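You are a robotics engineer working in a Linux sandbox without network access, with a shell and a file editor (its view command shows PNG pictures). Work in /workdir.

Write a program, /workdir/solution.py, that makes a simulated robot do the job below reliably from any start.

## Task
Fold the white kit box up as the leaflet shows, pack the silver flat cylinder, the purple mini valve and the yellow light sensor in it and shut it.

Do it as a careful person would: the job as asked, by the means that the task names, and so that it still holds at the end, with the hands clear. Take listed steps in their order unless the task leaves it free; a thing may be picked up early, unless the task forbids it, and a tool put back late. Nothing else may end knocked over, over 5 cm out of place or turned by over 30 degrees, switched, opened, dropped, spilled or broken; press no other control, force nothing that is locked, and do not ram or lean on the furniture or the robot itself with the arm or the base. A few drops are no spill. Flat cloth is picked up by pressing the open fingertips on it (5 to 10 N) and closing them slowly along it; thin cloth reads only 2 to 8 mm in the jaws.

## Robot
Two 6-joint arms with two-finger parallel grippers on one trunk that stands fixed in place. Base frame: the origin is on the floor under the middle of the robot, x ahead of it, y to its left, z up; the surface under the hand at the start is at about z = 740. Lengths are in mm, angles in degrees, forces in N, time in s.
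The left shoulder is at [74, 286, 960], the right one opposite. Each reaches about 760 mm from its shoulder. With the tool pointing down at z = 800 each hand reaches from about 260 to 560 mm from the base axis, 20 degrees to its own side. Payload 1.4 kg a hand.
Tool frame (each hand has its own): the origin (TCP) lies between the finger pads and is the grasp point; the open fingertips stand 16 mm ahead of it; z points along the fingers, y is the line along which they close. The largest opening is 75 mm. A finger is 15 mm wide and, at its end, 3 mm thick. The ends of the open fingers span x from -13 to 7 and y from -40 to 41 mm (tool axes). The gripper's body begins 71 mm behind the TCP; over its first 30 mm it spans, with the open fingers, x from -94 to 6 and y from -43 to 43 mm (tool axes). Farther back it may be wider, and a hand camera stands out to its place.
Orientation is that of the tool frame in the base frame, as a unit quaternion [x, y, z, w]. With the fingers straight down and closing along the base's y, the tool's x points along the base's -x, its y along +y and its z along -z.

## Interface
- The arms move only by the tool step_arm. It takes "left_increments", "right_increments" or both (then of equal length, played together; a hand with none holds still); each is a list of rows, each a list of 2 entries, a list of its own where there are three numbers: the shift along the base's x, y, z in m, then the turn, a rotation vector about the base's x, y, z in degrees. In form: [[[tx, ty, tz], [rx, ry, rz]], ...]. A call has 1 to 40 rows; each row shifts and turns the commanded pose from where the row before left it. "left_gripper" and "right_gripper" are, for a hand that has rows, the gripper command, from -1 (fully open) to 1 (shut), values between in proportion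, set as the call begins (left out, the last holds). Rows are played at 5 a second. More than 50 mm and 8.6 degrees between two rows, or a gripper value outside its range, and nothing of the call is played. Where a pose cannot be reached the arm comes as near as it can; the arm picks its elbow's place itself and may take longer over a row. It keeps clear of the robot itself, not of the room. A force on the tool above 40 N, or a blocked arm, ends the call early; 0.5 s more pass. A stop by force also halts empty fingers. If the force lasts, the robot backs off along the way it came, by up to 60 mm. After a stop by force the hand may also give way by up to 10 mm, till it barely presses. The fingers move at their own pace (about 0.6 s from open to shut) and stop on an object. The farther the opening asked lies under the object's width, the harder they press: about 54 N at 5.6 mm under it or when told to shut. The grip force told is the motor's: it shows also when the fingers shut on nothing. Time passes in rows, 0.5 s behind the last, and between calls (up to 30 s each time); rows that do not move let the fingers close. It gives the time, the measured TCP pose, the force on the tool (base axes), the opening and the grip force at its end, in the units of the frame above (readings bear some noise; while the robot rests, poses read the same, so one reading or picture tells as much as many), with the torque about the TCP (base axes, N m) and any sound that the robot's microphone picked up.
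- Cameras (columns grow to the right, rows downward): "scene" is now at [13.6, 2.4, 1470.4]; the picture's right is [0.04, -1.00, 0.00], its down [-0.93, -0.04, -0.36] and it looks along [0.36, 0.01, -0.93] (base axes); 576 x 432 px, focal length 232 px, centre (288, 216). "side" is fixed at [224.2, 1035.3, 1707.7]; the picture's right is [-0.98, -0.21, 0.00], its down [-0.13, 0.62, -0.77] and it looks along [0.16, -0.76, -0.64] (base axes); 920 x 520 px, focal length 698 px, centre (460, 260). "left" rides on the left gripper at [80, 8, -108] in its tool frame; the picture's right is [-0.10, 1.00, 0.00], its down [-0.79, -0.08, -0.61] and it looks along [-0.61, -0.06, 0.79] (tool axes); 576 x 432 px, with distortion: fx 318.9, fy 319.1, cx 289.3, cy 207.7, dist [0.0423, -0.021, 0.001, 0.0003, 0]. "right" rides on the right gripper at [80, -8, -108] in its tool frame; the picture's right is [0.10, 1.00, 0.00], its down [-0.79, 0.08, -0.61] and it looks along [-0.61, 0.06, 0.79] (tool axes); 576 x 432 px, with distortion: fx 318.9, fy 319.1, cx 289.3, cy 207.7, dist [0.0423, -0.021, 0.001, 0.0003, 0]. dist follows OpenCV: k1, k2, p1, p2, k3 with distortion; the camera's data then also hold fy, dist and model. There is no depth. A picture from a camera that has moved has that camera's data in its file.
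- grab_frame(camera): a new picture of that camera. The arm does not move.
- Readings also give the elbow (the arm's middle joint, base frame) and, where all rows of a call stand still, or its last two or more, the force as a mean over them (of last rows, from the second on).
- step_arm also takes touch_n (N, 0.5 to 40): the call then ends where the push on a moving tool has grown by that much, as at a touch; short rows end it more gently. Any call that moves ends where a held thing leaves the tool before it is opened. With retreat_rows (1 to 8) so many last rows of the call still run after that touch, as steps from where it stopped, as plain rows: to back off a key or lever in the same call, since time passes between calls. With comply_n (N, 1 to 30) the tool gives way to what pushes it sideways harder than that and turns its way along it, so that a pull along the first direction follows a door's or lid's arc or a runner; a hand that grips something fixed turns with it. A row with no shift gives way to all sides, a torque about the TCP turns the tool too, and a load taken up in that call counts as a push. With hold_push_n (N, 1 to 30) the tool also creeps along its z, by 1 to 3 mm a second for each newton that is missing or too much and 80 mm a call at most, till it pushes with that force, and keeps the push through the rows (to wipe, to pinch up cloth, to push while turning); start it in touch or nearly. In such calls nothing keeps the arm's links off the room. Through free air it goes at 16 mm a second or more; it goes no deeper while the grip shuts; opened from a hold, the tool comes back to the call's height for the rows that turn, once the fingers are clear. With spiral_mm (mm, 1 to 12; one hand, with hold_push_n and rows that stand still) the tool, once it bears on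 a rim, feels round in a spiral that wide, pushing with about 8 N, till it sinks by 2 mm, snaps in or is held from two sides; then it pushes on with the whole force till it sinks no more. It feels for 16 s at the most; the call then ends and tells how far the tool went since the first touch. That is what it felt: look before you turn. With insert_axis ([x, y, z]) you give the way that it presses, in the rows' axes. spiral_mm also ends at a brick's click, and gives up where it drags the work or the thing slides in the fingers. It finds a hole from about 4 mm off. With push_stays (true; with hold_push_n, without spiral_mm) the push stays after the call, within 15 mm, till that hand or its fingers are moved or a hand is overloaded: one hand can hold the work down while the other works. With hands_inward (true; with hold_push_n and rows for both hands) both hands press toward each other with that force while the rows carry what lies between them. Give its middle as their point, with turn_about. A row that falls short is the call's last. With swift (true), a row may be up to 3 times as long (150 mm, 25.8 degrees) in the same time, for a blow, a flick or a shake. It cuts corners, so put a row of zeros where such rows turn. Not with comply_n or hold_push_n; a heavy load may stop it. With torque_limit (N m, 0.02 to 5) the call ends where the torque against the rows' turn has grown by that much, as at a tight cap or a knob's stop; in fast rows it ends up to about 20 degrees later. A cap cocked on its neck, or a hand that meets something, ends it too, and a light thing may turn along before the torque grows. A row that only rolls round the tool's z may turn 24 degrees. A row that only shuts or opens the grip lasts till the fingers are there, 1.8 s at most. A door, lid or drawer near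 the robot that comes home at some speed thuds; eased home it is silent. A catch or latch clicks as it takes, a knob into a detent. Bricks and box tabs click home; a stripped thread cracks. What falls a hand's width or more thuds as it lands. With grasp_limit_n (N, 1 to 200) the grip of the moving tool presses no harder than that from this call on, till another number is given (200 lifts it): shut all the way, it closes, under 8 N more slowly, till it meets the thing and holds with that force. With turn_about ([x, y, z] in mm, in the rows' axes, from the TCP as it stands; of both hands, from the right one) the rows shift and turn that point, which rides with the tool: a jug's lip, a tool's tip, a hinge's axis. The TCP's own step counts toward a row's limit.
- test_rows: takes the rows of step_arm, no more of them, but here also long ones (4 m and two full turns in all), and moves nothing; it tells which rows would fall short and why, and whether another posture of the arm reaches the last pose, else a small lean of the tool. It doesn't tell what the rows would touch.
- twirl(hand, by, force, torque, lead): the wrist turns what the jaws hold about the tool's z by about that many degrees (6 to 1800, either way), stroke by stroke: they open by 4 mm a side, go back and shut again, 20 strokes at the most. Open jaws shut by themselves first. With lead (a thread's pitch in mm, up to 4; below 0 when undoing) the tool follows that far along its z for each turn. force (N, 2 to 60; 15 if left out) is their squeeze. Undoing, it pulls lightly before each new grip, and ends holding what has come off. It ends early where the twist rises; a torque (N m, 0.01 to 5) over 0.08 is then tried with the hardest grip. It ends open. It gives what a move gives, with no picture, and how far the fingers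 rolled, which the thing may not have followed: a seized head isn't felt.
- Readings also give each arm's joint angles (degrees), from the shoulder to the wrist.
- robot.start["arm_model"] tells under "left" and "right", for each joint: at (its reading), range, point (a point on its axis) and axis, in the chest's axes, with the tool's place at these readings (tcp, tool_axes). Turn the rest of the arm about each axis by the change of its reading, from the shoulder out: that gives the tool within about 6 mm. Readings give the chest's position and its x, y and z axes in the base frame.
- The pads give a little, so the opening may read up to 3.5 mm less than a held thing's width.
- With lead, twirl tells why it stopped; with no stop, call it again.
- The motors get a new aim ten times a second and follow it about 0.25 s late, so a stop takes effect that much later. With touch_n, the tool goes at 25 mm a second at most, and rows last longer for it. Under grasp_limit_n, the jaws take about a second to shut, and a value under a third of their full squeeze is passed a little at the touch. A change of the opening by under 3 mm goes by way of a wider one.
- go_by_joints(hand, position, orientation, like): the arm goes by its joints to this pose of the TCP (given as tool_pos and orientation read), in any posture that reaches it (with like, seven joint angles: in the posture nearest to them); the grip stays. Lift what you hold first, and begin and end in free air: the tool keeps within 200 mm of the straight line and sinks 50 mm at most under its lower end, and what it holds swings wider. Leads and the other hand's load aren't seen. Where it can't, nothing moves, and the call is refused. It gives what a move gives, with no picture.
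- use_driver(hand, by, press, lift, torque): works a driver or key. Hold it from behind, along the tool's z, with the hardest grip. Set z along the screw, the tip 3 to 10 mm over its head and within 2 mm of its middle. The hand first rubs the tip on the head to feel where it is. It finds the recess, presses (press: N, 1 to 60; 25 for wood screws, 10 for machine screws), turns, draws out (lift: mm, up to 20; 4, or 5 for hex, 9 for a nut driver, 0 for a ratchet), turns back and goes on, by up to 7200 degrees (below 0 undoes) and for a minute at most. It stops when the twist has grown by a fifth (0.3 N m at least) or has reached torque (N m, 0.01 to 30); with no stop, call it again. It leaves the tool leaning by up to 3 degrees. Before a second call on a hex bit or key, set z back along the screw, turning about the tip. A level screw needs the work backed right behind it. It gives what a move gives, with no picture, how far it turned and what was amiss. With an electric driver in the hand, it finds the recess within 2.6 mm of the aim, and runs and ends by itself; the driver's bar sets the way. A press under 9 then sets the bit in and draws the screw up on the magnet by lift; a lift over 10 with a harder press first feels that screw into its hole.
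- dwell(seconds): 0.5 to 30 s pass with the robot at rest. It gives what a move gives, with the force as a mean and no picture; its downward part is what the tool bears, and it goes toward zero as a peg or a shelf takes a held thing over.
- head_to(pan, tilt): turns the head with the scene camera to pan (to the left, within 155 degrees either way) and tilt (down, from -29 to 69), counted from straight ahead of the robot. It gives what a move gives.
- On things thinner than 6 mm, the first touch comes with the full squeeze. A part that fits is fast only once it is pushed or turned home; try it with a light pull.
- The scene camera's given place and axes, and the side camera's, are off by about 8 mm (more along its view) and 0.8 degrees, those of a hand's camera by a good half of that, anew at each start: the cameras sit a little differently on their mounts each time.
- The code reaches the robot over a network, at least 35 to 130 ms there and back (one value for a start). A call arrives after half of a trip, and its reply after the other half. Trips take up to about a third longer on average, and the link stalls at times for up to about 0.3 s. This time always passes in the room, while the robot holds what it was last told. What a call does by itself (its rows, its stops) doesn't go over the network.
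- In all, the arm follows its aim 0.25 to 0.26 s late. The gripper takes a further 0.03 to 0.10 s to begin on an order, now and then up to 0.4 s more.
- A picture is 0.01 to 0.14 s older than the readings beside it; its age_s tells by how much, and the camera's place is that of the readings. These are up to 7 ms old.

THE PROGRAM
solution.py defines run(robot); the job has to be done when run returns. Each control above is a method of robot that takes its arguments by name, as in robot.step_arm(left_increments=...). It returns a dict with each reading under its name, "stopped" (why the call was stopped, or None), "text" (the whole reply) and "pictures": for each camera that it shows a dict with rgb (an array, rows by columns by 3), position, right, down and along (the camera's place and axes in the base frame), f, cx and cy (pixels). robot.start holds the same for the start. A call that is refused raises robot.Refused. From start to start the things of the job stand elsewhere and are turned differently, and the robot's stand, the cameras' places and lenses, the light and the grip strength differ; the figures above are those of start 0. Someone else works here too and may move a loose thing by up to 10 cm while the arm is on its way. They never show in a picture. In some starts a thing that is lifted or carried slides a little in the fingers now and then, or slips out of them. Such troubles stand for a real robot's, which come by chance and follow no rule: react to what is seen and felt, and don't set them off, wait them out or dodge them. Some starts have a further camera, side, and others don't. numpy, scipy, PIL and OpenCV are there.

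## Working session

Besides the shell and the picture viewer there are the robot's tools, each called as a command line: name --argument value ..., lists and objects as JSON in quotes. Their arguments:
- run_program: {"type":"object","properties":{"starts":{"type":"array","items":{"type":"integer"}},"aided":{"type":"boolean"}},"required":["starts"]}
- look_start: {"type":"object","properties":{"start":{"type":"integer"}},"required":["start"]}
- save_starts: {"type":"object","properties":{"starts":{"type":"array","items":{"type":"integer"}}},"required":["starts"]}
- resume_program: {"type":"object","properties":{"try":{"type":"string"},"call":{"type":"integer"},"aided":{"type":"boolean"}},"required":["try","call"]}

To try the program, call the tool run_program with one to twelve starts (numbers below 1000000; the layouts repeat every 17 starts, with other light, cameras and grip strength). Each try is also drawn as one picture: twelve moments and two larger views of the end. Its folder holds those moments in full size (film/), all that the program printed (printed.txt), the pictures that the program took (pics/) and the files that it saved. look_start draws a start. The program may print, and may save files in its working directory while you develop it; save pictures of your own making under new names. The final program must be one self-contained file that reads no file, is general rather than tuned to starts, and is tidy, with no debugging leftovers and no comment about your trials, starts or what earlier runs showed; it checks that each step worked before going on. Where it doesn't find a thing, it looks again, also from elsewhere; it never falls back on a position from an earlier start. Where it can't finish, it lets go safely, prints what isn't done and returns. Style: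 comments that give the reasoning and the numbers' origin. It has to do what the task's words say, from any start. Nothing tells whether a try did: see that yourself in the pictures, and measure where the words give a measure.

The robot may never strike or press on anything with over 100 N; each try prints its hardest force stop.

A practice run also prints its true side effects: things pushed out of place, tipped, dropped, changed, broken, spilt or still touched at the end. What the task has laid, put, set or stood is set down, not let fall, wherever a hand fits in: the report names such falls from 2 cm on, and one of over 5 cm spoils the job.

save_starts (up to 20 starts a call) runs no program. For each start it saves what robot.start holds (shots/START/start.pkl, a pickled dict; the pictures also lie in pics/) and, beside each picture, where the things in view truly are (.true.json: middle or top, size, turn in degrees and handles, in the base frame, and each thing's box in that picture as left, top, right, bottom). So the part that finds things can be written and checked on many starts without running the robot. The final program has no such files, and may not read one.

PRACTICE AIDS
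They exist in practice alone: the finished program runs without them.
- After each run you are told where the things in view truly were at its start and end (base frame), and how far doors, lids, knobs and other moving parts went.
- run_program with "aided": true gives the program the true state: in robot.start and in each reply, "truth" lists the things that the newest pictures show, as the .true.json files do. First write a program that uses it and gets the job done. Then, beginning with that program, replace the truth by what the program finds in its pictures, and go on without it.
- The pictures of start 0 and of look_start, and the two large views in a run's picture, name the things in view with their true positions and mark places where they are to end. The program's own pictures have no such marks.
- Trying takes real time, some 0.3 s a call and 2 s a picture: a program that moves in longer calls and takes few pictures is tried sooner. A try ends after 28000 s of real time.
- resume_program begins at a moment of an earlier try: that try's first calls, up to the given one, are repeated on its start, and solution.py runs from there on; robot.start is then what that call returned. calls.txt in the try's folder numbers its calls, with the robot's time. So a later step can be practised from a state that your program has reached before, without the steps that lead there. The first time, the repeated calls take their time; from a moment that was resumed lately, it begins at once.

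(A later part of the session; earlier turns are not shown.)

```bash
cd /workdir; for s in 17 21 22 24 27 33; do echo == $s; awk -v a=17 -v b=17 '/^STEP/{on=($2>=a && $2<=b)} on' runs/063_start$s/log.txt | cut -c1-170 | head -42; done
```

```text
== 17
STEP 17 loosen_lid call 309
 310 loosen_lid/pin_for_lid:1851 r[-16 -80 88] e[-1 -1 -2] F[0 0 0] g30 
 311 loosen_lid/pin_for_lid:1851 r[-1 -16 88] e[-1 -1 -2] F[0 0 1] g0 
 312 loosen_lid/pin_for_lid:1851 r[-1 -17 15] e[-1 -2 1] F[0 0 -1] g0 
 313 loosen_lid/pin_for_lid:1851 r[-1 -17 13] e[-1 -2 -1] F[1 1 -2] g0 
 314 loosen_lid/pin_for_lid:1851 r[0 -14 13] e[0 1 -1] F[0 0 2] g0 
 315 loosen_lid/pin_for_lid:1851 r[-3 -14 5] e[-3 1 2] F[0 1 -22] g0 box=(411,-103,16,1)
 316 loosen_lid/travel:1863 l[28 334 91] e[-2 -1 1] F[0 1 0] g24 
 317 LOOK left d [1.8 1.9 0.7] err [0.1 3.9 0.5] back=5(0) flap=-1(0) lid=-5(None) 135/184 
 318 loosen_lid:1866 l[26 335 20] e[-4 0 -2] F[0 1 0] g24 
 319 loosen_lid:1867 l[33 336 22] e[3 1 0] F[0 -1 -1] g24 
 320 loosen_lid:1867 l[27 334 23] e[-3 -1 1] F[0 0 0] g24 
 321 loosen_lid:1867 l[28 335 21] e[-2 0 -1] F[0 0 -1] g24 
 322 loosen_lid:1868 l[30 333 3] e[0 2 1] F[0 -1 -3] g24 
 323 loosen_lid:1869 l[29 322 4] e[-1 -1 2] F[0 -5 -2] g24 
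 324 loosen_lid:1871 l[30 321 23] e[0 0 1] F[-1 -6 -1] g24 lid=3
 325 loosen_lid:1872 l[30 275 130] e[1 -6 2] F[-1 -1 -1] g24 
 326 loosen_lid:1873 l[26 310 51] e[-4 -6 -1] F[0 1 1] g24 
 327 loosen_lid:1875 l[30 347 101] e[0 2 1] F[-1 -4 -3] g24 
 328 LOOK left d [-0.7 0.6 0. ] err [-0.6 4.5 0.6] back=6(0) flap=1(1) lid=-6(None) 140/190 
FAILED 17 loosen_lid
STEP 17 loosen_lid call 328
 329 loosen_lid/travel:1863 l[29 336 88] e[-1 1 -2] F[0 -1 -1] g24 
 330 LOOK left d [-0.6 -0.9 -0. ] err [-1.2 3.6 0.5] back=5(0) flap=0(1) lid=-5(None) 138/184 
 331 loosen_lid:1866 l[26 337 21] e[-4 2 -1] F[0 -2 -2] g24 
 332 loosen_lid:1867 l[30 333 24] e[0 -2 2] F[0 -1 -2] g24 
 333 loosen_lid:1867 l[30 335 22] e[0 0 0] F[-1 0 -1] g24 
 334 loosen_lid:1868 l[31 334 3] e[1 3 1] F[0 -2 -5] g24 
 335 loosen_lid:1869 l[31 322 3] e[1 -1 1] F[0 -4 -1] g24 lid=-1
 336 loosen_lid:1871 l[32 320 22] e[1 0 0] F[0 -5 0] g24 lid=3
 337 loosen_lid:1872 l[31 281 129] e[0 0 1] F[-1 -4 -3] g24 flap=4 back=12
 338 loosen_lid:1873 l[27 314 49] e[-4 -2 -2] F[0 -1 0] g24 flap=1
 339 loosen_lid:1875 l[31 347 99] e[1 2 -1] F[-1 -3 -2] g24 back=0
 340 LOOK left d [-0. 0.2 -0.4] err [-1.2 3.8 0.1] back=4(0) flap=-2(1) lid=0(None) 119/167 
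DONE 17 loosen_lid
== 21
STEP 17 loosen_lid call 347
 348 loosen_lid/pin_for_lid:1851 r[-19 -80 89] e[-3 0 -1] F[0 -1 1] g30 
 349 loosen_lid/pin_for_lid:1851 r[-3 -16 88] e[-3 -1 -2] F[0 0 2] g0 
 350 loosen_lid/pin_for_lid:1851 r[-1 -17 14] e[-1 -2 0] F[0 0 1] g0 
 351 loosen_lid/pin_for_lid:1851 r[-1 -16 13] e[-1 -1 -1] F[0 0 2] g0 
 352 loosen_lid/pin_for_lid:1851 r[0 -14 14] e[0 1 0] F[0 0 2] g0 
 353 loosen_lid/pin_for_lid:1851 r[-1 -14 5] e[-1 1 2] F[0 0 -20] g0 box=(409,-97,17,1)
 354 loosen_lid/travel:1863 l[28 333 90] e[-2 -2 0] F[1 2 3] g24 
 355 LOOK left d [-2.9 0.4 0.1] err [-3.3 -2.3 -0.3] back=4(0) flap=1(0) lid=-5(None) 153/197 
 356 loosen_lid:1866 l[26 335 19] e[-4 0 -3] F[0 1 2] g24 
 357 loosen_lid:1867 l[30 334 22] e[0 -1 0] F[1 2 3] g24 
 358 loosen_lid:1868 l[29 333 2] e[-1 2 0] F[0 -1 -3] g24 
 359 loosen_lid:1869 l[29 320 4] e[-1 -3 2] F[0 -3 0] g24 
 360 loosen_lid:1871 l[29 318 25] e[0 0 2] F[0 -6 -1] g24 lid=3
 361 loosen_lid:1872 l[28 278 129] e[0 -1 2] F[0 -4 -2] g24 flap=4 back=11
 362 loosen_lid:1873 l[29 314 50] e[0 0 -2] F[0 -1 1] g24 back=1
 363 loosen_lid:1875 l[31 345 101] e[1 0 1] F[-1 -2 -2] g24 flap=1
 364 LOOK left d [-0.9 0.5 -0.3] err [-4.2 -1.8 -0.6] back=5(0) flap=2(1) lid=1(None) 128/193 
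DONE 17 loosen_lid
== 22
STEP 17 loosen_lid call 347
 348 loosen_lid/pin_for_lid:1851 r[-15 -78 87] e[-3 0 -3] F[0 0 2] g30 
 349 loosen_lid/pin_for_lid:1851 r[-1 -13 86] e[-1 2 -4] F[0 -1 2] g0 
 350 loosen_lid/pin_for_lid:1851 r[-3 -13 11] e[-3 2 -3] F[0 0 1] g0 
 351 loosen_lid/pin_for_lid:1851 r[-2 -13 12] e[-2 2 -2] F[0 -1 3] g0 
 352 loosen_lid/pin_for_lid:1851 r[-1 -14 12] e[-1 1 -2] F[0 -1 3] g0 
 353 loosen_lid/pin_for_lid:1851 r[0 -15 16] e[0 0 2] F[1 0 1] g0 
 354 loosen_lid/pin_for_lid:1851 r[1 -15 4] e[1 0 1] F[0 0 -21] g0 box=(411,-98,17,1)
 355 loosen_lid/travel:1863 l[28 335 89] e[-2 0 -1] F[0 0 1] g24 
 356 LOOK left d [-0.9 4.7 0.6] err [-5.8 0.6 -0.5] back=4(0) flap=1(0) lid=-4(None) 130/182 
 357 loosen_lid:1866 l[26 336 20] e[-4 1 -2] F[0 0 1] g24 
 358 loosen_lid:1867 l[31 336 22] e[1 1 0] F[1 0 1] g24 
 359 loosen_lid:1868 l[28 334 2] e[-2 3 0] F[0 -1 -2] g24 
 360 loosen_lid:1869 l[26 319 4] e[-4 -4 2] F[0 -3 0] g24 
 361 loosen_lid:1871 l[26 317 23] e[0 -1 1] F[0 -5 0] g24 lid=3
 362 loosen_lid:1872 l[26 278 130] e[1 -1 2] F[0 -4 -2] g24 flap=4 back=12
 363 loosen_lid:1873 l[26 315 48] e[0 2 -4] F[-1 -1 1] g24 flap=2 lid=11
 364 loosen_lid:1875 l[30 346 100] e[0 1 0] F[-1 -2 -2] g24 back=0
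 365 LOOK left d [-0.3 -1. -0.4] err [-6.1 -0.4 -0.9] back=4(0) flap=0(1) lid=2(None) 113/163 
DONE 17 loosen_lid
== 24
STEP 17 loosen_lid call 333
 334 loosen_lid/pin_for_lid:1851 r[-10 -79 87] e[-1 1 -3] F[0 0 1] g30 
 335 loosen_lid/pin_for_lid:1851 r[1 -16 87] e[1 -1 -3] F[0 0 1] g0 
 336 loosen_lid/pin_for_lid:1851 r[1 -16 13] e[1 -1 -1] F[0 0 -1] g0 
 337 loosen_lid/pin_for_lid:1851 r[-2 -17 6] e[-2 -2 3] F[0 1 -22] g0 box=(397,-103,16,1)
 338 loosen_lid/travel:1863 l[26 333 89] e[-4 -2 -1] F[0 2 2] g24 box=(398,-103,17,1)
 339 LOOK left d [0.2 0.9 0.6] err [-0.6 2.3 -0.7] back=4(0) flap=1(0) lid=-5(None) 130/171 
 340 loosen_lid:1866 l[25 334 18] e[-5 -1 -4] F[0 2 1] g24 
 341 loosen_lid:1867 l[29 334 21] e[-1 -1 -1] F[0 2 2] g24 
 342 loosen_lid:1868 l[29 333 2] e[-1 2 0] F[-1 -1 -3] g24 
 343 loosen_lid:1869 l[29 320 3] e[-1 -3 1] F[-1 -3 1] g24 
 344 loosen_lid:1871 l[29 319 22] e[0 -1 -1] F[-2 -3 1] g24 lid=3
 345 loosen_lid:1872 l[28 279 129] e[-1 -1 2] F[-1 -3 -2] g24 box=(398,-103,16,1) flap=4 back=11
 346 loosen_lid:1873 l[29 315 46] e[0 0 -6] F[-1 1 3] g24 lid=11
 347 loosen_lid:1875 l[29 345 100] e[-1 0 0] F[-1 -1 -1] g24 flap=1 back=0
 348 LOOK left d [1. -1.5 -0.3] err [0.3 0.8 -0. ] back=2(0) flap=-2(1) lid=4(None) 107/150 
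DONE 17 loosen_lid
== 27
STEP 17 loosen_lid call 395
 396 loosen_lid/pin_for_lid:1851 r[-11 -79 89] e[-2 0 -1] F[0 0 0] g30 
 397 loosen_lid/pin_for_lid:1851 r[-1 -15 89] e[-1 0 -1] F[0 0 1] g0 
 398 loosen_lid/pin_for_lid:1851 r[-1 -16 14] e[-1 -1 0] F[0 0 1] g0 
 399 loosen_lid/pin_for_lid:1851 r[-6 -15 4] e[-6 0 1] F[0 0 -20] g0 box=(407,-103,17,1)
 400 loosen_lid/travel:1863 l[29 337 91] e[-1 2 1] F[1 -1 -1] g24 
 401 LOOK left d [2. 4.2 1.1] err [-1.5 5.1 0.1] back=4(0) flap=1(0) lid=-4(None) 148/186 
 402 loosen_lid:1866 l[28 337 21] e[-2 2 -1] F[1 -1 -1] g24 
 403 loosen_lid:1867 l[27 335 21] e[-3 0 -1] F[1 0 0] g24 
 404 loosen_lid:1867 l[31 335 24] e[1 0 2] F[0 -2 -2] g24 
 405 loosen_lid:1867 l[28 336 23] e[-2 1 1] F[1 -3 -3] g24 
 406 loosen_lid:1868 l[26 334 3] e[-4 3 1] F[0 -3 -4] g24 
 407 loosen_lid:1869 l[26 318 7] e[-4 -5 5] F[1 -3 -2] g24 
 408 loosen_lid:1871 l[26 310 30] e[-1 -7 7] F[0 -3 -2] g24 
 409 loosen_lid:1872 l[26 272 132] e[-1 -5 4] F[0 -3 -3] g24 
 410 loosen_lid:1873 l[24 310 53] e[-3 -2 1] F[1 -2 -1] g24 
 411 loosen_lid:1875 l[31 347 103] e[1 2 3] F[0 -5 -4] g24 
 412 LOOK left d [-2.4 -1.1 -0.2] err [-3.8 4. -0.2] back=4(0) flap=1(0) lid=-4(None) 146/186 
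FAILED 17 loosen_lid
STEP 17 loosen_lid call 412
 413 loosen_lid/travel:1863 l[28 338 89] e[-2 3 -1] F[0 -4 -3] g24 
 414 LOOK left d [0.6 0.4 0.2] err [-3.2 4.4 0.1] back=4(0) flap=1(0) lid=-4(None) 149/186 
 415 loosen_lid:1866 l[27 338 22] e[-3 3 0] F[1 -4 -4] g24 
 416 loosen_lid:1867 l[31 337 24] e[1 2 2] F[1 -4 -4] g24 
 417 loosen_lid:1867 l[35 336 23] e[5 1 1] F[0 -4 -5] g24 
 418 loosen_lid:1867 l[24 336 22] e[-6 1 0] F[0 -5 -5] g24 
 419 loosen_lid:1868 l[25 333 3] e[-5 2 1] F[0 -3 -5] g24 
 420 loosen_lid:1869 l[27 318 7] e[-3 -5 5] F[1 -4 -2] g24 
 421 loosen_lid:1871 l[26 310 29] e[-1 -7 7] F[0 -3 -2] g24 
 422 loosen_lid:1872 l[26 273 132] e[-1 -5 4] F[0 -2 -2] g24 
 423 loosen_lid:1873 l[25 311 52] e[-2 -1 0] F[1 -3 -2] g24 
 424 loosen_lid:1875 l[30 347 103] e[0 2 3] F[0 -4 -3] g24 
 425 LOOK left d [-0.1 -0.2 -0.2] err [-3.3 4.2 -0.1] back=5(0) flap=1(0) lid=-5(None) 142/188 
FAILED 17 loosen_lid
STEP 17 loosen_lid call 425
 426 loosen_lid/travel:1863 l[29 337 90] e[-1 2 0] F[0 -3 -2] g24 
 427 LOOK left d [-0.2 0.1 0.1] err [-3.5 4.2 -0. ] back=4(0) flap=1(0) lid=-4(None) 143/184 
 428 loosen_lid:1866 l[26 338 21] e[-4 3 -1] F[1 -4 -4] g24 
 429 loosen_lid:1867 l[32 336 23] e[2 1 1] F[0 -3 -4] g24 
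 430 loosen_lid:1867 l[26 337 23] e[-4 2 1] F[0 -5 -6] g24 
 431 loosen_lid:1867 l[31 335 24] e[1 0 2] F[0 -3 -4] g24 
 432 loosen_lid:1868 l[28 334 2] e[-2 3 0] F[0 -4 -6] g24 
== 33
STEP 17 loosen_lid call 406
 407 loosen_lid/pin_for_lid:1851 r[-18 -80 89] e[-4 -1 -1] F[0 0 3] g30 
 408 loosen_lid/pin_for_lid:1851 r[-2 -14 90] e[-2 1 0] F[0 -1 3] g0 
 409 loosen_lid/pin_for_lid:1851 r[-5 -15 13] e[-5 0 -1] F[0 -1 4] g0 
 410 loosen_lid/pin_for_lid:1851 r[-8 -13 9] e[-8 2 -5] F[-1 -1 2] g0 
 411 loosen_lid/pin_for_lid:1851 r[1 -13 12] e[1 2 -2] F[-1 -2 7] g0 
 412 loosen_lid/pin_for_lid:1851 r[3 -14 19] e[3 1 5] F[0 -1 3] g0 
 413 loosen_lid/pin_for_lid:1851 r[3 -13 5] e[3 2 2] F[0 -1 -18] g0 box=(409,-102,17,1)
 414 loosen_lid/travel:1863 l[29 337 90] e[-1 2 0] F[0 -1 -1] g24 
 415 LOOK left d [2.8 1.2 0.8] err [1.9 1.4 -0.2] back=3(0) flap=-1(0) lid=-3(None) 151/184 
 416 loosen_lid:1866 l[25 338 22] e[-5 3 0] F[1 -2 -2] g24 
 417 loosen_lid:1867 l[35 335 23] e[5 0 1] F[1 -1 -1] g24 
 418 loosen_lid:1867 l[28 336 23] e[-2 1 1] F[0 -1 -1] g24 
 419 loosen_lid:1867 l[30 336 23] e[0 1 1] F[0 -1 -2] g24 
 420 loosen_lid:1868 l[31 335 4] e[1 4 2] F[0 -4 -6] g24 
 421 loosen_lid:1869 l[30 322 5] e[0 -1 3] F[0 -5 -2] g24 
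 422 loosen_lid:1871 l[27 313 31] e[-3 -8 8] F[0 -3 -2] g24 
 423 loosen_lid:1872 l[31 276 133] e[1 -6 6] F[0 -2 -3] g24 
 424 loosen_lid:1873 l[28 314 52] e[-2 -2 1] F[0 -2 -1] g24 
 425 loosen_lid:1875 l[31 348 102] e[1 3 2] F[0 -5 -4] g24 
 426 LOOK left d [-1.7 -0.9 -0.1] err [0.2 0.5 -0.3] back=3(0) flap=-0(0) lid=-4(None) 151/184 
FAILED 17 loosen_lid
STEP 17 loosen_lid call 426
 427 loosen_lid/travel:1863 l[27 338 90] e[-3 3 0] F[0 -3 -3] g24 
 428 LOOK left d [-0.7 -0.1 0. ] err [-0.5 0.5 -0.3] back=3(0) flap=-0(0) lid=-3(None) 153/185 
 429 loosen_lid:1866 l[27 337 23] e[-3 2 1] F[0 -3 -3] g24 
 430 loosen_lid:1867 l[32 336 23] e[2 1 1] F[0 -4 -5] g24 
 431 loosen_lid:1867 l[31 336 24] e[1 1 2] F[0 -3 -3] g24 
 432 loosen_lid:1867 l[32 336 23] e[2 1 1] F[0 -3 -4] g24 
 433 loosen_lid:1868 l[28 334 4] e[-2 3 2] F[0 -3 -5] g24 
 434 loosen_lid:1869 l[28 323 4] e[-2 0 2] F[0 -5 -2] g24 
 435 loosen_lid:1871 l[28 322 24] e[0 0 1] F[0 -6 -2] g24 lid=3
 436 loosen_lid:1872 l[28 282 130] e[-1 0 3] F[0 -5 -4] g24 box=(409,-102,16,1) flap=4 back=13
 437 loosen_lid:1873 l[28 318 49] e[0 2 -3] F[0 -2 0] g24 lid=11
 438 loosen_lid:1875 l[31 348 103] e[1 3 3] F[0 -5 -5] g24 flap=1 back=0
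 439 LOOK left d [0.7 -0.4 -0.2] err [0.2 0.1 0.5] back=3(0) flap=1(1) lid=1(None) 141/167 
DONE 17 loosen_lid
```

```bash
cd /workdir; for s in 18 19 25; do echo == $s; grep -v "calibrate/\|park/" runs/063_start$s/log.txt | cut -c1-200 | head -75; done
```

```text
== 18
STEP 0 begin call 0
 1 begin/find_blank:2112 l[104 574 971] e[-5 -2 1] F[1 0 0] g75 box=(361,-165,17,1) cylinder=(340,213,-105,9) valve=(221,-440,-33,9) sensor=(432,-480,3,9) front_ear-=0 side-=0 top=0 inner=0 front=0 ba
 2 begin/find_blank:2112 r[110 -576 967] e[1 0 -3] F[0 0 2] g75 
DONE 0 begin
STEP 1 calibrate call 5
 7 SIGHT 312/320 chi 1304 40 [339.3 -177.5 16.8] 
 9 SIGHT 272/282 chi 1603 46 [339.5 -177.4 16.8] 
 11 SIGHT 333/338 chi 1752 52 [339.7 -177.3 16.7] 
 13 SIGHT 298/305 chi 570 58 [341.9 -176.1 16.4] 
 16 SIGHT 305/312 chi 11549 68 [342. -176.1 16.3] 
 18 SIGHT 317/321 chi 779 74 [342. -176.1 16.2] 
 20 SIGHT 333/340 chi 389 80 [342.3 -174.7 16. ] 
 22 SIGHT 337/341 chi 320 86 [342.7 -174.3 15.9] 
DONE 1 calibrate
STEP 2 clear_the_way call 24
 25 PART purple mini valve [197. -448. 144.] (221, -440, -33, 9)
 25 PART yellow light sensor [401. -492. 6.] (432, -480, 3, 9)
 25 PART silver flat cylinder [330. 212. 252.] (340, 213, -105, 9)
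 26 clear_the_way/set_aside:1444 l[90 378 52] e[-3 3 -3] F[0 0 2] g75 
 27 PART silver flat cylinder [334. 212. 252.] (340, 213, -105, 9)
 28 clear_the_way/set_aside:1444 l[95 376 29] e[-2 2 -3] F[0 0 1] g60 
 29 clear_the_way/set_aside:1444 l[97 375 32] e[-1 1 0] F[0 0 3] g60 
 30 clear_the_way/set_aside:1444 l[92 378 1] e[-5 4 1] F[1 0 -5] g60 
 31 clear_the_way/set_aside:1444 l[94 376 5] e[-3 2 -1] F[0 0 2] g60 
 32 clear_the_way/set_aside:1444 l[95 376 5] e[-2 2 0] F[-1 0 5] g36 cylinder=(338,214,-107,10)
 33 clear_the_way/set_aside:1444 l[96 376 25] e[-2 2 -1] F[0 0 3] g36 cylinder=(338,214,-107,29)
 34 clear_the_way/set_aside:1444 l[98 373 51] e[0 -1 1] F[0 0 1] g36 cylinder=(341,213,-107,55,'tilt',1)
 35 clear_the_way/set_aside:1444 l[127 538 52] e[-2 -1 -2] F[0 0 2] g36 cylinder=(331,384,17,57,'tilt',1)
 36 clear_the_way/set_aside:1444 l[127 539 30] e[-3 0 -3] F[0 0 1] g36 cylinder=(330,385,18,35,'tilt',1)
 37 clear_the_way/set_aside:1444 l[129 539 32] e[-1 0 0] F[0 0 2] g36 cylinder=(332,385,18,36,'tilt',1)
 38 clear_the_way/set_aside:1444 l[126 539 4] e[-4 0 0] F[0 0 -3] g36 cylinder=(329,384,18,10,'tilt',1)
 39 clear_the_way/set_aside:1444 l[125 539 1] e[-5 0 -3] F[0 0 3] g46 cylinder=(329,384,18,9)
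 40 clear_the_way/set_aside:1444 l[129 539 60] e[-1 0 0] F[0 0 1] g46 
FAILED 2 clear_the_way
STEP 2 clear_the_way call 40
 41 clear_the_way/park:1439 l[128 539 130] e[-2 0 0] F[0 0 1] g46 
 42 clear_the_way/park:1439 l[-21 785 233] e[-1 -1 3] F[0 0 0] g74 
 43 PART purple mini valve [197. -448. 144.] (221, -440, -33, 9)
 43 PART yellow light sensor [401. -491. 6.] (432, -480, 3, 9)
 43 PART silver flat cylinder [310. 372. 21.] (329, 384, 18, 9)
DONE 2 clear_the_way
STEP 3 slide call 43
 44 slide/pin:1224 l[54 304 91] e[-1 1 1] F[0 0 -1] g0 
 45 slide/pin:1224 l[52 306 12] e[-3 3 -2] F[0 0 0] g0 
 46 slide/pin:1224 l[56 303 13] e[1 0 -1] F[0 0 1] g0 
 47 slide/pin:1224 l[52 304 4] e[-3 1 1] F[1 1 -10] g0 box=(361,-165,17,2)
 48 slide/pin:1224 r[-5 -157 81] e[-5 3 -9] F[0 0 2] g0 
 49 slide/pin:1224 r[-5 -158 13] e[-5 2 -1] F[1 0 -2] g0 
 50 slide/pin:1224 r[-5 -159 13] e[-5 1 -1] F[2 0 -4] g0 
 51 slide/pin:1224 r[6 -164 14] e[6 -4 0] F[0 1 -1] g0 box=(362,-165,17,2)
 52 slide/pin:1224 r[2 -161 15] e[2 -1 1] F[0 0 1] g0 
 53 slide/pin:1224 r[2 -161 13] e[2 -1 10] F[2 1 -19] g0 
 54 slide:1229 l[182 377 4] e[-6 1 1] F[6 2 -16] g0 r[26 -48 13] e[14 9 10] F[-1 2 -9] g0 box=(388,-63,5,2)
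 55 slide:1230 l[184 377 4] e[-3 1 1] F[7 2 -14] g0 r[25 -47 13] e[13 10 10] F[-2 1 -10] g0 box=(388,-62,4,2)
 56 slide:1230 l[184 377 4] e[-3 0 1] F[7 2 -15] g0 r[28 -49 15] e[16 9 12] F[-4 0 -15] g0 
 57 slide:1230 l[184 376 4] e[-3 0 1] F[8 2 -15] g0 r[25 -46 13] e[13 11 10] F[-8 -3 -8] g0 
 58 slide:1230 l[188 373 5] e[1 -3 2] F[8 2 -14] g0 r[31 -47 17] e[19 10 14] F[-9 -4 -14] g0 box=(389,-62,3,2) NOTE ['stopped in row 2 (right hand): the arm was blocked (hand on something outside); th
Beginning the step anew: stopped in row 2 (right hand): the arm was blocked (hand on something outside); the commanded pose is now the measured one.
 59 let_go/park:2136 l[189 374 128] e[0 0 -2] F[-1 0 2] g0 
 61 let_go/park:2136 l[-20 784 232] e[-1 -2 2] F[0 0 0] g75 
 62 let_go/park:2136 r[13 -48 127] e[-8 3 -3] F[1 0 1] g0 
 64 let_go/park:2136 r[-333 -321 227] e[2 2 -3] F[0 0 2] g75 
STEP 3 slide call 65
 66 slide/pin:1224 l[-1 304 90] e[-1 1 0] F[0 0 1] g0 
 67 slide/pin:1224 l[-5 305 11] e[-5 2 -3] F[-1 0 3] g0 
 68 slide/pin:1224 l[-3 304 12] e[-3 1 -2] F[0 0 3] g0 
 69 slide/pin:1224 l[2 302 15] e[2 -1 1] F[-1 0 3] g0 
 70 slide/pin:1224 l[-3 304 11] e[-3 1 -3] F[-1 0 3] g0 
 71 slide/pin:1224 l[-4 305 4] e[-4 2 1] F[0 0 -7] g0 
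 72 slide/pin:1224 r[-4 -161 83] e[-4 -1 -7] F[0 0 1] g0 
 73 slide/pin:1224 r[-6 -162 12] e[-6 -2 -2] F[1 1 -2] g0 
 74 slide/pin:1224 r[-5 -162 13] e[-5 -2 -1] F[2 2 -4] g0 
 75 slide/pin:1224 r[7 -161 14] e[7 -1 0] F[0 1 -2] g0 
 76 slide/pin:1224 r[1 -160 14] e[1 0 0] F[-1 0 4] g0 
 77 slide/pin:1224 r[1 -161 12] e[1 -1 9] F[1 2 -14] g0 box=(389,-62,3,1)
== 19
STEP 0 begin call 0
 1 begin/find_blank:2112 l[104 576 973] e[-5 0 3] F[1 0 0] g75 box=(390,-73,-13,1) cylinder=(456,459,-155,9) valve=(542,-310,167,9) sensor=(410,-438,-159,9) inner=0 top=0 front=0 front_ear+=0 front_ea
 2 begin/find_blank:2112 r[108 -573 971] e[-1 3 1] F[0 0 1] g75 
DONE 0 begin
STEP 1 calibrate call 5
 7 SIGHT 348/353 chi 1253 40 [376.8 -75.5 -12.6] 
 9 SIGHT 314/321 chi 1305 46 [377. -75.5 -13. ] 
 11 SIGHT 197/202 chi 1093 52 [377. -75.4 -13.1] 
 13 SIGHT 225/236 chi 469 58 [377.3 -74.9 -13.7] 
 16 SIGHT 311/322 chi 1681 68 [377.4 -74.9 -13.7] 
 18 SIGHT 321/324 chi 1802 74 [377.5 -75. -13.9] 
 20 SIGHT 286/297 chi 1914 80 [377.6 -74.9 -14.3] 
 22 SIGHT 324/331 chi 1624 86 [378.4 -75.6 -14.9] 
DONE 1 calibrate
STEP 2 clear_the_way call 24
 25 PART purple mini valve [525. -317. 162.] (542, -310, 167, 9)
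 25 PART yellow light sensor [395. -439. 24.] (410, -438, -159, 9)
 25 PART silver flat cylinder [465. 457. 207.] (456, 459, -155, 9)
 26 clear_the_way/set_aside:1444 r[204 -196 57] e[1 0 2] F[0 0 -1] g75 
 27 PART purple mini valve [535. -311. 165.] (542, -310, 167, 9)
 28 clear_the_way/set_aside:1444 r[216 -187 34] e[4 0 2] F[0 0 -2] g49 
 29 clear_the_way/set_aside:1444 r[209 -189 29] e[-3 -2 -3] F[1 1 3] g49 
 30 clear_the_way/set_aside:1444 r[208 -189 28] e[-4 -2 -4] F[0 1 2] g49 
 31 clear_the_way/set_aside:1444 r[221 -185 39] e[9 2 7] F[-1 0 -1] g49 
 32 clear_the_way/set_aside:1444 r[212 -186 5] e[0 1 5] F[0 0 -5] g49 
 33 clear_the_way/set_aside:1444 r[221 -185 21] e[9 2 12] F[0 1 -4] g49 
 34 clear_the_way/set_aside:1444 r[220 -184 20] e[8 3 11] F[-1 0 0] g27 valve=(542,-308,168,9)
 35 clear_the_way/set_aside:1444 r[220 -185 42] e[8 2 13] F[0 1 -5] g27 valve=(542,-308,168,31)
 36 clear_the_way/set_aside:1444 r[212 -186 49] e[0 1 -1] F[0 0 2] g27 valve=(534,-307,168,38,'tilt',2)
 37 clear_the_way/set_aside:1444 r[150 -252 49] e[-3 2 -6] F[0 0 1] g27 valve=(461,-355,174,39,'tilt',3)
 38 clear_the_way/set_aside:1444 r[152 -253 31] e[0 1 -1] F[0 0 -1] g27 valve=(464,-356,174,23,'tilt',2)
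 39 clear_the_way/set_aside:1444 r[150 -253 17] e[-2 1 13] F[1 0 -9] g27 valve=(462,-356,174,9)
 40 clear_the_way/set_aside:1444 r[154 -252 15] e[1 2 -2] F[0 0 1] g37 
 41 clear_the_way/set_aside:1444 r[150 -253 55] e[-2 1 -5] F[0 0 2] g37 
FAILED 2 clear_the_way
STEP 2 clear_the_way call 41
 42 clear_the_way/park:1439 r[151 -253 125] e[-1 0 -5] F[0 0 3] g37 
 43 clear_the_way/park:1439 r[-129 -553 231] e[3 0 1] F[0 0 -2] g75 
 44 PART purple mini valve [445. -361. 168.] (462, -356, 174, 9)
 44 PART yellow light sensor [395. -439. 30.] (410, -438, -159, 9)
 44 PART silver flat cylinder [466. 457. 204.] (456, 459, -155, 9)
DONE 2 clear_the_way
STEP 3 slide call 44
 45 slide/pin:1224 l[-4 304 87] e[-4 1 -3] F[0 0 1] g0 
 46 slide/pin:1224 l[-5 304 13] e[-5 1 -1] F[1 0 0] g0 
 47 slide/pin:1224 l[0 305 13] e[0 2 -1] F[1 0 0] g0 box=(390,-73,-13,2)
 48 slide/pin:1224 l[3 305 14] e[3 2 11] F[1 0 -15] g0 box=(391,-73,-14,2)
 49 slide/pin:1224 r[0 -161 91] e[0 -1 1] F[0 0 0] g0 
 50 slide/pin:1224 r[-5 -160 13] e[-5 0 -1] F[0 0 2] g0 
 51 slide/pin:1224 r[-2 -161 13] e[-2 -1 -1] F[0 0 1] g0 
 52 slide/pin:1224 r[6 -159 18] e[6 1 4] F[1 1 -2] g0 
 53 slide/pin:1224 r[1 -160 12] e[1 0 -2] F[0 0 0] g0 
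 54 slide/pin:1224 r[0 -160 7] e[0 0 4] F[1 1 -11] g0 
 55 slide:1229 l[-69 305 11] e[15 1 8] F[-5 0 -7] g0 r[16 -150 7] e[-17 -4 4] F[7 5 -20] g0 box=(385,-64,-5,2)
 56 slide:1230 l[-72 306 12] e[12 2 9] F[-6 -1 -10] g0 r[25 -146 8] e[-9 -1 5] F[8 5 -18] g0 box=(388,-62,-3,2)
 57 slide:1230 l[-80 305 12] e[4 1 9] F[-7 0 -15] g0 r[62 -139 9] e[28 7 6] F[3 1 -4] g0 box=(397,-60,0,2)
 58 slide:1230 l[-73 306 14] e[11 2 11] F[-9 -1 -11] g0 r[69 -140 10] e[36 6 7] F[1 1 -7] g0 box=(397,-60,0,1) NOTE ['stopped in row 2 (left hand): the arm was blocked (hand on something outside); the
Beginning the step anew: stopped in row 2 (left hand): the arm was blocked (hand on something outside); the commanded pose is now the measured one.
 59 let_go/park:2136 l[-91 305 128] e[-8 2 -2] F[1 0 1] g0 
 61 let_go/park:2136 l[-427 559 228] e[1 -1 -2] F[0 0 2] g75 box=(397,-59,0,1)
 62 let_go/park:2136 r[68 -142 128] e[-2 -1 -2] F[-1 -1 2] g0 box=(397,-59,0,2)
 64 let_go/park:2136 r[-132 -554 224] e[-1 -1 -6] F[0 0 3] g75 
STEP 3 slide call 65
 66 slide/pin:1224 l[-2 305 87] e[-2 2 -3] F[0 0 1] g0 
 67 slide/pin:1224 l[-4 306 11] e[-4 3 -3] F[0 0 1] g0 
 68 slide/pin:1224 l[0 305 12] e[0 2 -2] F[-1 -1 6] g0 box=(398,-60,0,2)
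 69 slide/pin:1224 l[-1 305 12] e[-1 2 -2] F[-2 -1 8] g0 
 70 slide/pin:1224 l[-1 302 14] e[-1 -1 0] F[-1 0 3] g0 
 71 slide/pin:1224 l[3 302 12] e[3 -1 9] F[1 0 -14] g0 box=(398,-60,0,1)
 72 slide/pin:1224 r[-3 -161 87] e[-3 -1 -3] F[0 0 0] g0 box=(398,-59,0,1)
 73 slide/pin:1224 r[-4 -161 11] e[-4 -1 -3] F[0 1 0] g0 
 74 slide/pin:1224 r[1 -161 14] e[1 -1 0] F[0 1 0] g0 
 75 slide/pin:1224 r[0 -161 7] e[0 -1 4] F[1 1 -11] g0 
 76 slide:1229 l[-3 302 11] e[18 4 8] F[-6 -3 -5] g0 r[-6 -163 8] e[3 1 5] F[-3 -2 -9] g0 box=(393,-61,0,1)
 77 slide:1230 l[-4 301 12] e[17 3 9] F[-8 -3 -7] g0 r[-8 -163 8] e[1 1 5] F[-4 -2 -7] g0 box=(392,-61,0,1)
== 25
STEP 0 begin call 0
 1 begin/find_blank:2112 l[110 573 969] e[1 -3 -1] F[0 0 1] g75 box=(514,21,19,1) cylinder=(426,498,175,9) valve=(614,-292,3,9) sensor=(417,-302,24,9) front_ear-=0 side-=0 back_ear-=0 front=0 top=0 in
 2 begin/find_blank:2112 r[109 -574 973] e[0 2 3] F[0 0 0] g75 
DONE 0 begin
STEP 1 calibrate call 5
 7 SIGHT 321/331 chi 487 40 [503. 17.1 18.6] 
 9 SIGHT 239/248 chi 415 46 [503.5 17.4 18.4] 
 11 SIGHT 328/331 chi 244 52 [503.7 17.5 18.6] 
 13 SIGHT 294/309 chi 65 58 [506.1 19.3 18.1] 
 16 SIGHT 344/351 chi 1034 68 [506.1 19.5 17. ] 
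 18 SIGHT 311/317 chi 963 74 [506.1 19.5 17.2] 
 20 SIGHT 254/262 chi 558 80 [506.7 19.1 17.1] 
 22 SIGHT 319/326 chi 77 86 [510.3 17.2 16.9] 
DONE 1 calibrate
STEP 2 clear_the_way call 24
 25 PART purple mini valve [596. -300. 3.] (614, -292, 3, 9)
 25 PART yellow light sensor [395. -306. 27.] (417, -302, 24, 9)
 25 PART silver flat cylinder [446. 494. 168.] (426, 498, 175, 9)
 26 clear_the_way/set_aside:1444 r[-206 -276 54] e[-1 0 -1] F[0 0 0] g75 
 27 PART yellow light sensor [407. -306. 21.] (417, -302, 24, 9)
 28 clear_the_way/set_aside:1444 r[-193 -279 32] e[0 1 0] F[0 0 -1] g56 
 29 clear_the_way/set_aside:1444 r[-195 -278 1] e[-2 1 1] F[0 0 -5] g56 
 30 clear_the_way/set_aside:1444 r[-196 -278 3] e[-3 1 -2] F[0 0 2] g56 
 31 clear_the_way/set_aside:1444 r[-196 -278 5] e[-3 2 -1] F[1 0 2] g31 sensor=(416,-300,23,9)
 32 clear_the_way/set_aside:1444 r[-193 -278 24] e[0 1 -2] F[0 0 1] g31 sensor=(419,-300,23,28)
 33 clear_the_way/set_aside:1444 r[-191 -279 52] e[1 0 2] F[0 0 0] g31 sensor=(421,-300,23,57,'tilt',1)
 34 clear_the_way/set_aside:1444 r[-214 -326 53] e[1 3 -1] F[0 0 3] g31 sensor=(413,-356,-8,58)
 35 clear_the_way/set_aside:1444 r[-218 -325 29] e[-3 4 -3] F[0 0 2] g31 sensor=(409,-356,-8,36)
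 36 clear_the_way/set_aside:1444 r[-217 -329 30] e[-2 0 -2] F[0 0 1] g31 sensor=(411,-359,-8,36)
 37 clear_the_way/set_aside:1444 r[-215 -328 31] e[0 1 -1] F[1 0 6] g31 sensor=(413,-359,-8,37)
 38 clear_the_way/set_aside:1444 r[-218 -326 3] e[-2 3 -1] F[0 0 -3] g31 sensor=(410,-359,-8,9)
 39 clear_the_way/set_aside:1444 r[-217 -328 1] e[-2 1 -4] F[-1 0 -1] g41 sensor=(410,-356,-8,9)
 40 clear_the_way/set_aside:1444 r[-217 -328 59] e[-1 1 -1] F[0 0 2] g41 
FAILED 2 clear_the_way
STEP 2 clear_the_way call 40
 41 clear_the_way/park:1439 r[-215 -329 130] e[0 0 0] F[0 0 1] g41 
 42 clear_the_way/park:1439 r[-556 -449 230] e[1 2 0] F[0 0 0] g75 
 43 PART purple mini valve [595. -299. 3.] (614, -292, 3, 9)
 43 PART yellow light sensor [386. -355. 165.] (410, -356, -8, 9)
 43 PART silver flat cylinder [447. 494. 168.] (426, 498, 175, 9)
DONE 2 clear_the_way
STEP 3 slide call 43
 44 slide/pin:1224 l[-2 304 85] e[-2 1 -5] F[0 0 1] g0 
 45 slide/pin:1224 l[-2 304 12] e[-2 1 -2] F[0 0 2] g0 
 46 slide/pin:1224 l[2 303 14] e[2 0 0] F[0 0 3] g0 
 47 slide/pin:1224 l[1 303 4] e[1 0 1] F[0 0 -8] g0 box=(514,21,19,2)
 48 slide/pin:1224 r[2 -162 94] e[2 -2 4] F[1 1 -2] g0 box=(514,21,19,1)
 49 slide/pin:1224 r[0 -162 16] e[0 -2 2] F[1 1 -2] g0 
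 50 slide/pin:1224 r[0 -162 15] e[0 -2 1] F[2 1 -4] g0 box=(514,21,19,2)
 51 slide/pin:1224 r[0 -162 14] e[0 -2 0] F[1 1 -4] g0 
 52 slide/pin:1224 r[-1 -161 4] e[-1 -1 1] F[0 0 -9] g0 box=(514,21,19,1)
 53 slide:1229 l[-68 244 5] e[-4 -6 2] F[-2 -2 -10] g0 r[-202 -190 4] e[-1 3 1] F[-5 -1 -6] g0 box=(408,-49,6,2)
 54 slide:1230 l[-68 245 5] e[-5 -5 2] F[-1 -2 -8] g0 r[-202 -190 4] e[-2 4 1] F[-5 -3 -3] g0 
 55 slide:1230 l[-68 245 5] e[-5 -5 2] F[-1 -1 -9] g0 r[-202 -190 4] e[-2 4 1] F[-4 -3 -3] g0 
 56 slide:1230 l[-69 244 5] e[-5 -6 2] F[0 0 -9] g0 r[-202 -190 4] e[-2 4 1] F[-4 -4 -3] g0 
 57 slide:1230 l[-68 245 5] e[-5 -5 2] F[1 1 -8] g0 r[-202 -190 4] e[-2 3 1] F[-4 -4 -4] g0 
 58 slide:1231 l[-69 244 5] e[-1 -1 0] F[-1 0 -3] g0 r[-202 -189 4] e[0 2 0] F[-1 0 -2] g0 
 59 slide/rise:1235 l[-2 297 90] e[1 1 0] F[-1 0 3] g0 
 60 slide/rise:1235 r[-2 -158 92] e[2 1 2] F[0 0 0] g0 
 61 slide/find_box:1236 l[0 293 132] e[3 -2 2] F[0 0 1] g0 
 62 slide/find_box:1236 l[-265 640 227] e[2 -1 -3] F[0 0 2] g75 
 63 slide/find_box:1236 r[0 -160 133] e[3 1 3] F[0 0 0] g0 
 64 slide/find_box:1236 r[-265 -510 227] e[2 1 -3] F[0 0 3] g75 
FAILED 3 slide
STEP 3 slide call 65
 66 slide/pin:1224 l[-4 305 82] e[-4 2 -8] F[0 0 3] g0 
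 67 slide/pin:1224 l[-3 304 10] e[-3 1 -4] F[0 0 2] g0 
 68 slide/pin:1224 l[-2 304 11] e[-2 1 -3] F[0 0 2] g0 
 69 slide/pin:1224 l[0 302 14] e[0 -1 0] F[0 0 2] g0 
 70 slide/pin:1224 l[-1 303 4] e[-1 0 1] F[0 0 -7] g0 
 71 slide/pin:1224 r[-2 -161 88] e[-2 -1 -2] F[0 0 -1] g0 
 72 slide/pin:1224 r[-3 -161 11] e[-3 -1 -3] F[0 1 -1] g0 
 73 slide/pin:1224 r[-1 -161 11] e[-1 -1 -3] F[0 0 1] g0 
 74 slide/pin:1224 r[1 -161 15] e[1 -1 1] F[-1 0 1] g0 
 75 slide/pin:1224 r[1 -161 13] e[1 -1 -1] F[0 1 0] g0 
```

```bash
cd /workdir; ./sm 063_start27 | cut -c1-420; ./sm 063_start33 | cut -c1-420 | head -30
```

```text
== 063_start27
0 begin@0
1 calibrate@5
2 clear_the_way@24 v25(10,15,-3) s25(5,3,11) c25(-25,18,4) c27(-40,26,5) c29(-21,21,6) c31(-17,24,3) FAILED
2 clear_the_way@47 v50(10,15,-6) s50(5,3,11) c50(-26,10,14)
3 slide@50 FAILED
3 slide@74
4 calibrate@96
5 loosen_side[-1]@133 |140r side+=0(0) 248/249 |155r side-=2(3) 248/249 FAILED
5 loosen_side[-1]@157 |165r [0,4,0]side+=3(1) 245/250 |180r side-=12(12) 237/237
6 loosen_side[1]@182 |190r side-=13(12) 216/229 |205r side+=11(10) 258/300
7 fold_side[1]@207 |215r [-1,4,0]side+=11(10) 241/283 |233r side+=94(85) 220/319
8 fold_side[-1]@233 |235r [0,4,0]side-=17(17) 157/185 |249r side-=85(88) 152/199
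9 fold_ear[right, -1]@249 |258r [0,4,0]front ear-=-15(-14) side-=88(88) 126/166 |270r front ear-=91(91) side-=87(88) 250/361
10 fold_ear[right, 1]@270 |272r front ear+=-8(-8) side+=85(85) 240/274 |282r [-1,4,0]front ear+=90(90) side+=86(86) 127/167
11 fold_ear[left, 1]@282 |292l back ear+=-8(-8) side+=85(86) 202/224 |303l [-1,4,-1]back ear+=91(90) side+=85(86) 166/179
12 fold_ear[left, -1]@303 |305l [0,4,0]back ear-=-14(-14) side-=87(88) 191/202 |317l [1,4,0]back ear-=91(91) side-=88(88) 280/348
13 loosen_front@317 |328r [0,4,0]front=0(0) 223/269 |338r [0,4,0]front=13(12) 181/227
14 raise_front@338 |347r front=45(44) inner=-1(1) top=41(41) 156/185
15 roll_front@347 |349r front=45(44) inner=-1(1) top=41(41) 160/187 FAILED
15 roll_front@370 |373r [0,5,-1]front=86(90) inner=99(108) top=80(70) 125/148 click
16 shift_tray@384 |388r [-4,3,-1] 83/101 |395r  81/101
17 loosen_lid@395 |401l [-2,5,0]back=4(0) flap=1(0) lid=-4(None) 148/186 |412l [-4,4,0]back=4(0) flap=1(0) lid=-4(None) 146/186 FAILED
17 loosen_lid@412 |414l [-3,4,0]back=4(0) flap=1(0) lid=-4(None) 149/186 |425l [-3,4,0]back=5(0) flap=1(0) lid=-5(None) 142/188 FAILED
17 loosen_lid@425 |427l [-4,4,0]back=4(0) flap=1(0) lid=-4(None) 143/184 |438l [-3,4,0]back=4(0) flap=1(0) lid=-4(None) 146/192 FAILED
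17 loosen_lid@438 |440l [-4,4,0]back=4(0) flap=1(0) lid=-4(None) 142/186 |450l [-3,4,0]back=4(0) flap=1(0) lid=-5(None) 149/188 FAILED
  Not done: raising the lid, and all that comes after it.
  END 455 {'box': (407, -103, 17, 1), 'cylinder': (485, 346, 7, 9), 'valve': (432, -361, -96, 9), 'sensor': (320, -408, 22, 9)}
== 063_start33
0 begin@0
1 calibrate@5
2 clear_the_way@24 v25(11,3,-2) s25(11,9,1) c25(-8,6,0) v27(9,2,-2) FAILED
2 clear_the_way@43 v46(10,2,-4) s46(11,9,1) c46(-8,6,0) c48(-10,10,-4) c50(-9,10,-1) FAILED
2 clear_the_way@66 v69(10,2,-4) s69(11,9,1) c69(-8,3,5)
3 slide@69 FAILED
3 slide@94
4 calibrate@117
5 loosen_side[-1]@154 |162r side+=1(0) 249/249 |177r side-=5(5) 233/233 FAILED
5 loosen_side[-1]@179 |187r side+=5(0) 221/250 |202r side-=12(12) 214/227
6 loosen_side[1]@204 |211r side-=12(12) 205/215 |226r side+=11(11) 234/266
7 fold_side[1]@228 |235r side+=11(11) 222/255 |253r side+=87(86) 183/221
8 fold_side[-1]@253 |255r side-=15(17) 156/167 |269r side-=86(87) 169/186
9 fold_ear[right, -1]@269 |280r front ear-=-13(-12) side-=87(87) 128/166 |292r front ear-=91(92) side-=86(87) 271/342
10 fold_ear[right, 1]@292 |294r front ear+=-7(-9) side+=86(86) 216/247 |305r front ear+=90(90) side+=86(86) 127/171
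11 fold_ear[left, 1]@305 |315l back ear+=-8(-8) side+=85(86) 217/234 |325l back ear+=90(90) side+=85(86) 181/203
12 fold_ear[left, -1]@325 |327l back ear-=-12(-12) side-=86(87) 204/217 |339l back ear-=91(91) side-=87(87) 320/384
13 loosen_front@339 |349r front=0(0) 231/262 |359r front=12(12) 202/232
14 raise_front@359 |368r front=44(44) inner=1(1) top=43(44) 176/210
15 roll_front@368 |370r front=44(44) inner=0(1) top=43(44) 165/200 click
16 shift_tray@395 |399r  63/83 |406r  66/83
17 loosen_lid@406 |415l back=3(0) flap=-1(0) lid=-3(None) 151/184 |426l back=3(0) flap=-0(0) lid=-4(None) 151/184 FAILED
17 loosen_lid@426 |428l back=3(0) flap=-0(0) lid=-3(None) 153/185 |439l back=3(0) flap=1(1) lid=1(None) 141/167
18 raise_lid@439
   445 raise_lid:1903 l[25 324 4] e[0 14 2] F[0 -13 -13] g75 lid=5 NOTE ['stopped in row 6 (left hand): the force on the tool passed its limit at 40 N (the readings are from after the stop); the commanded pose is now the measured on
  Beginning the step anew: stopped in row 6 (left hand): the force on the tool passed its limit at 40 N (the readings are from after the stop); the commanded pose is now the measured one.
18 raise_lid@454
   463 raise_lid:1903 l[29 335 5] e[4 25 3] F[0 -24 -25] g75 NOTE ['stopped in row 4 (left hand): the force on the tool passed its limit at 40 N (the readings are from after the stop); the commanded pose is now the measured one']
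  Beginning the step anew: stopped in row 4 (left hand): the force on the tool passed its limit at 40 N (the readings are from after the stop); the commanded pose is now the measured one.
```

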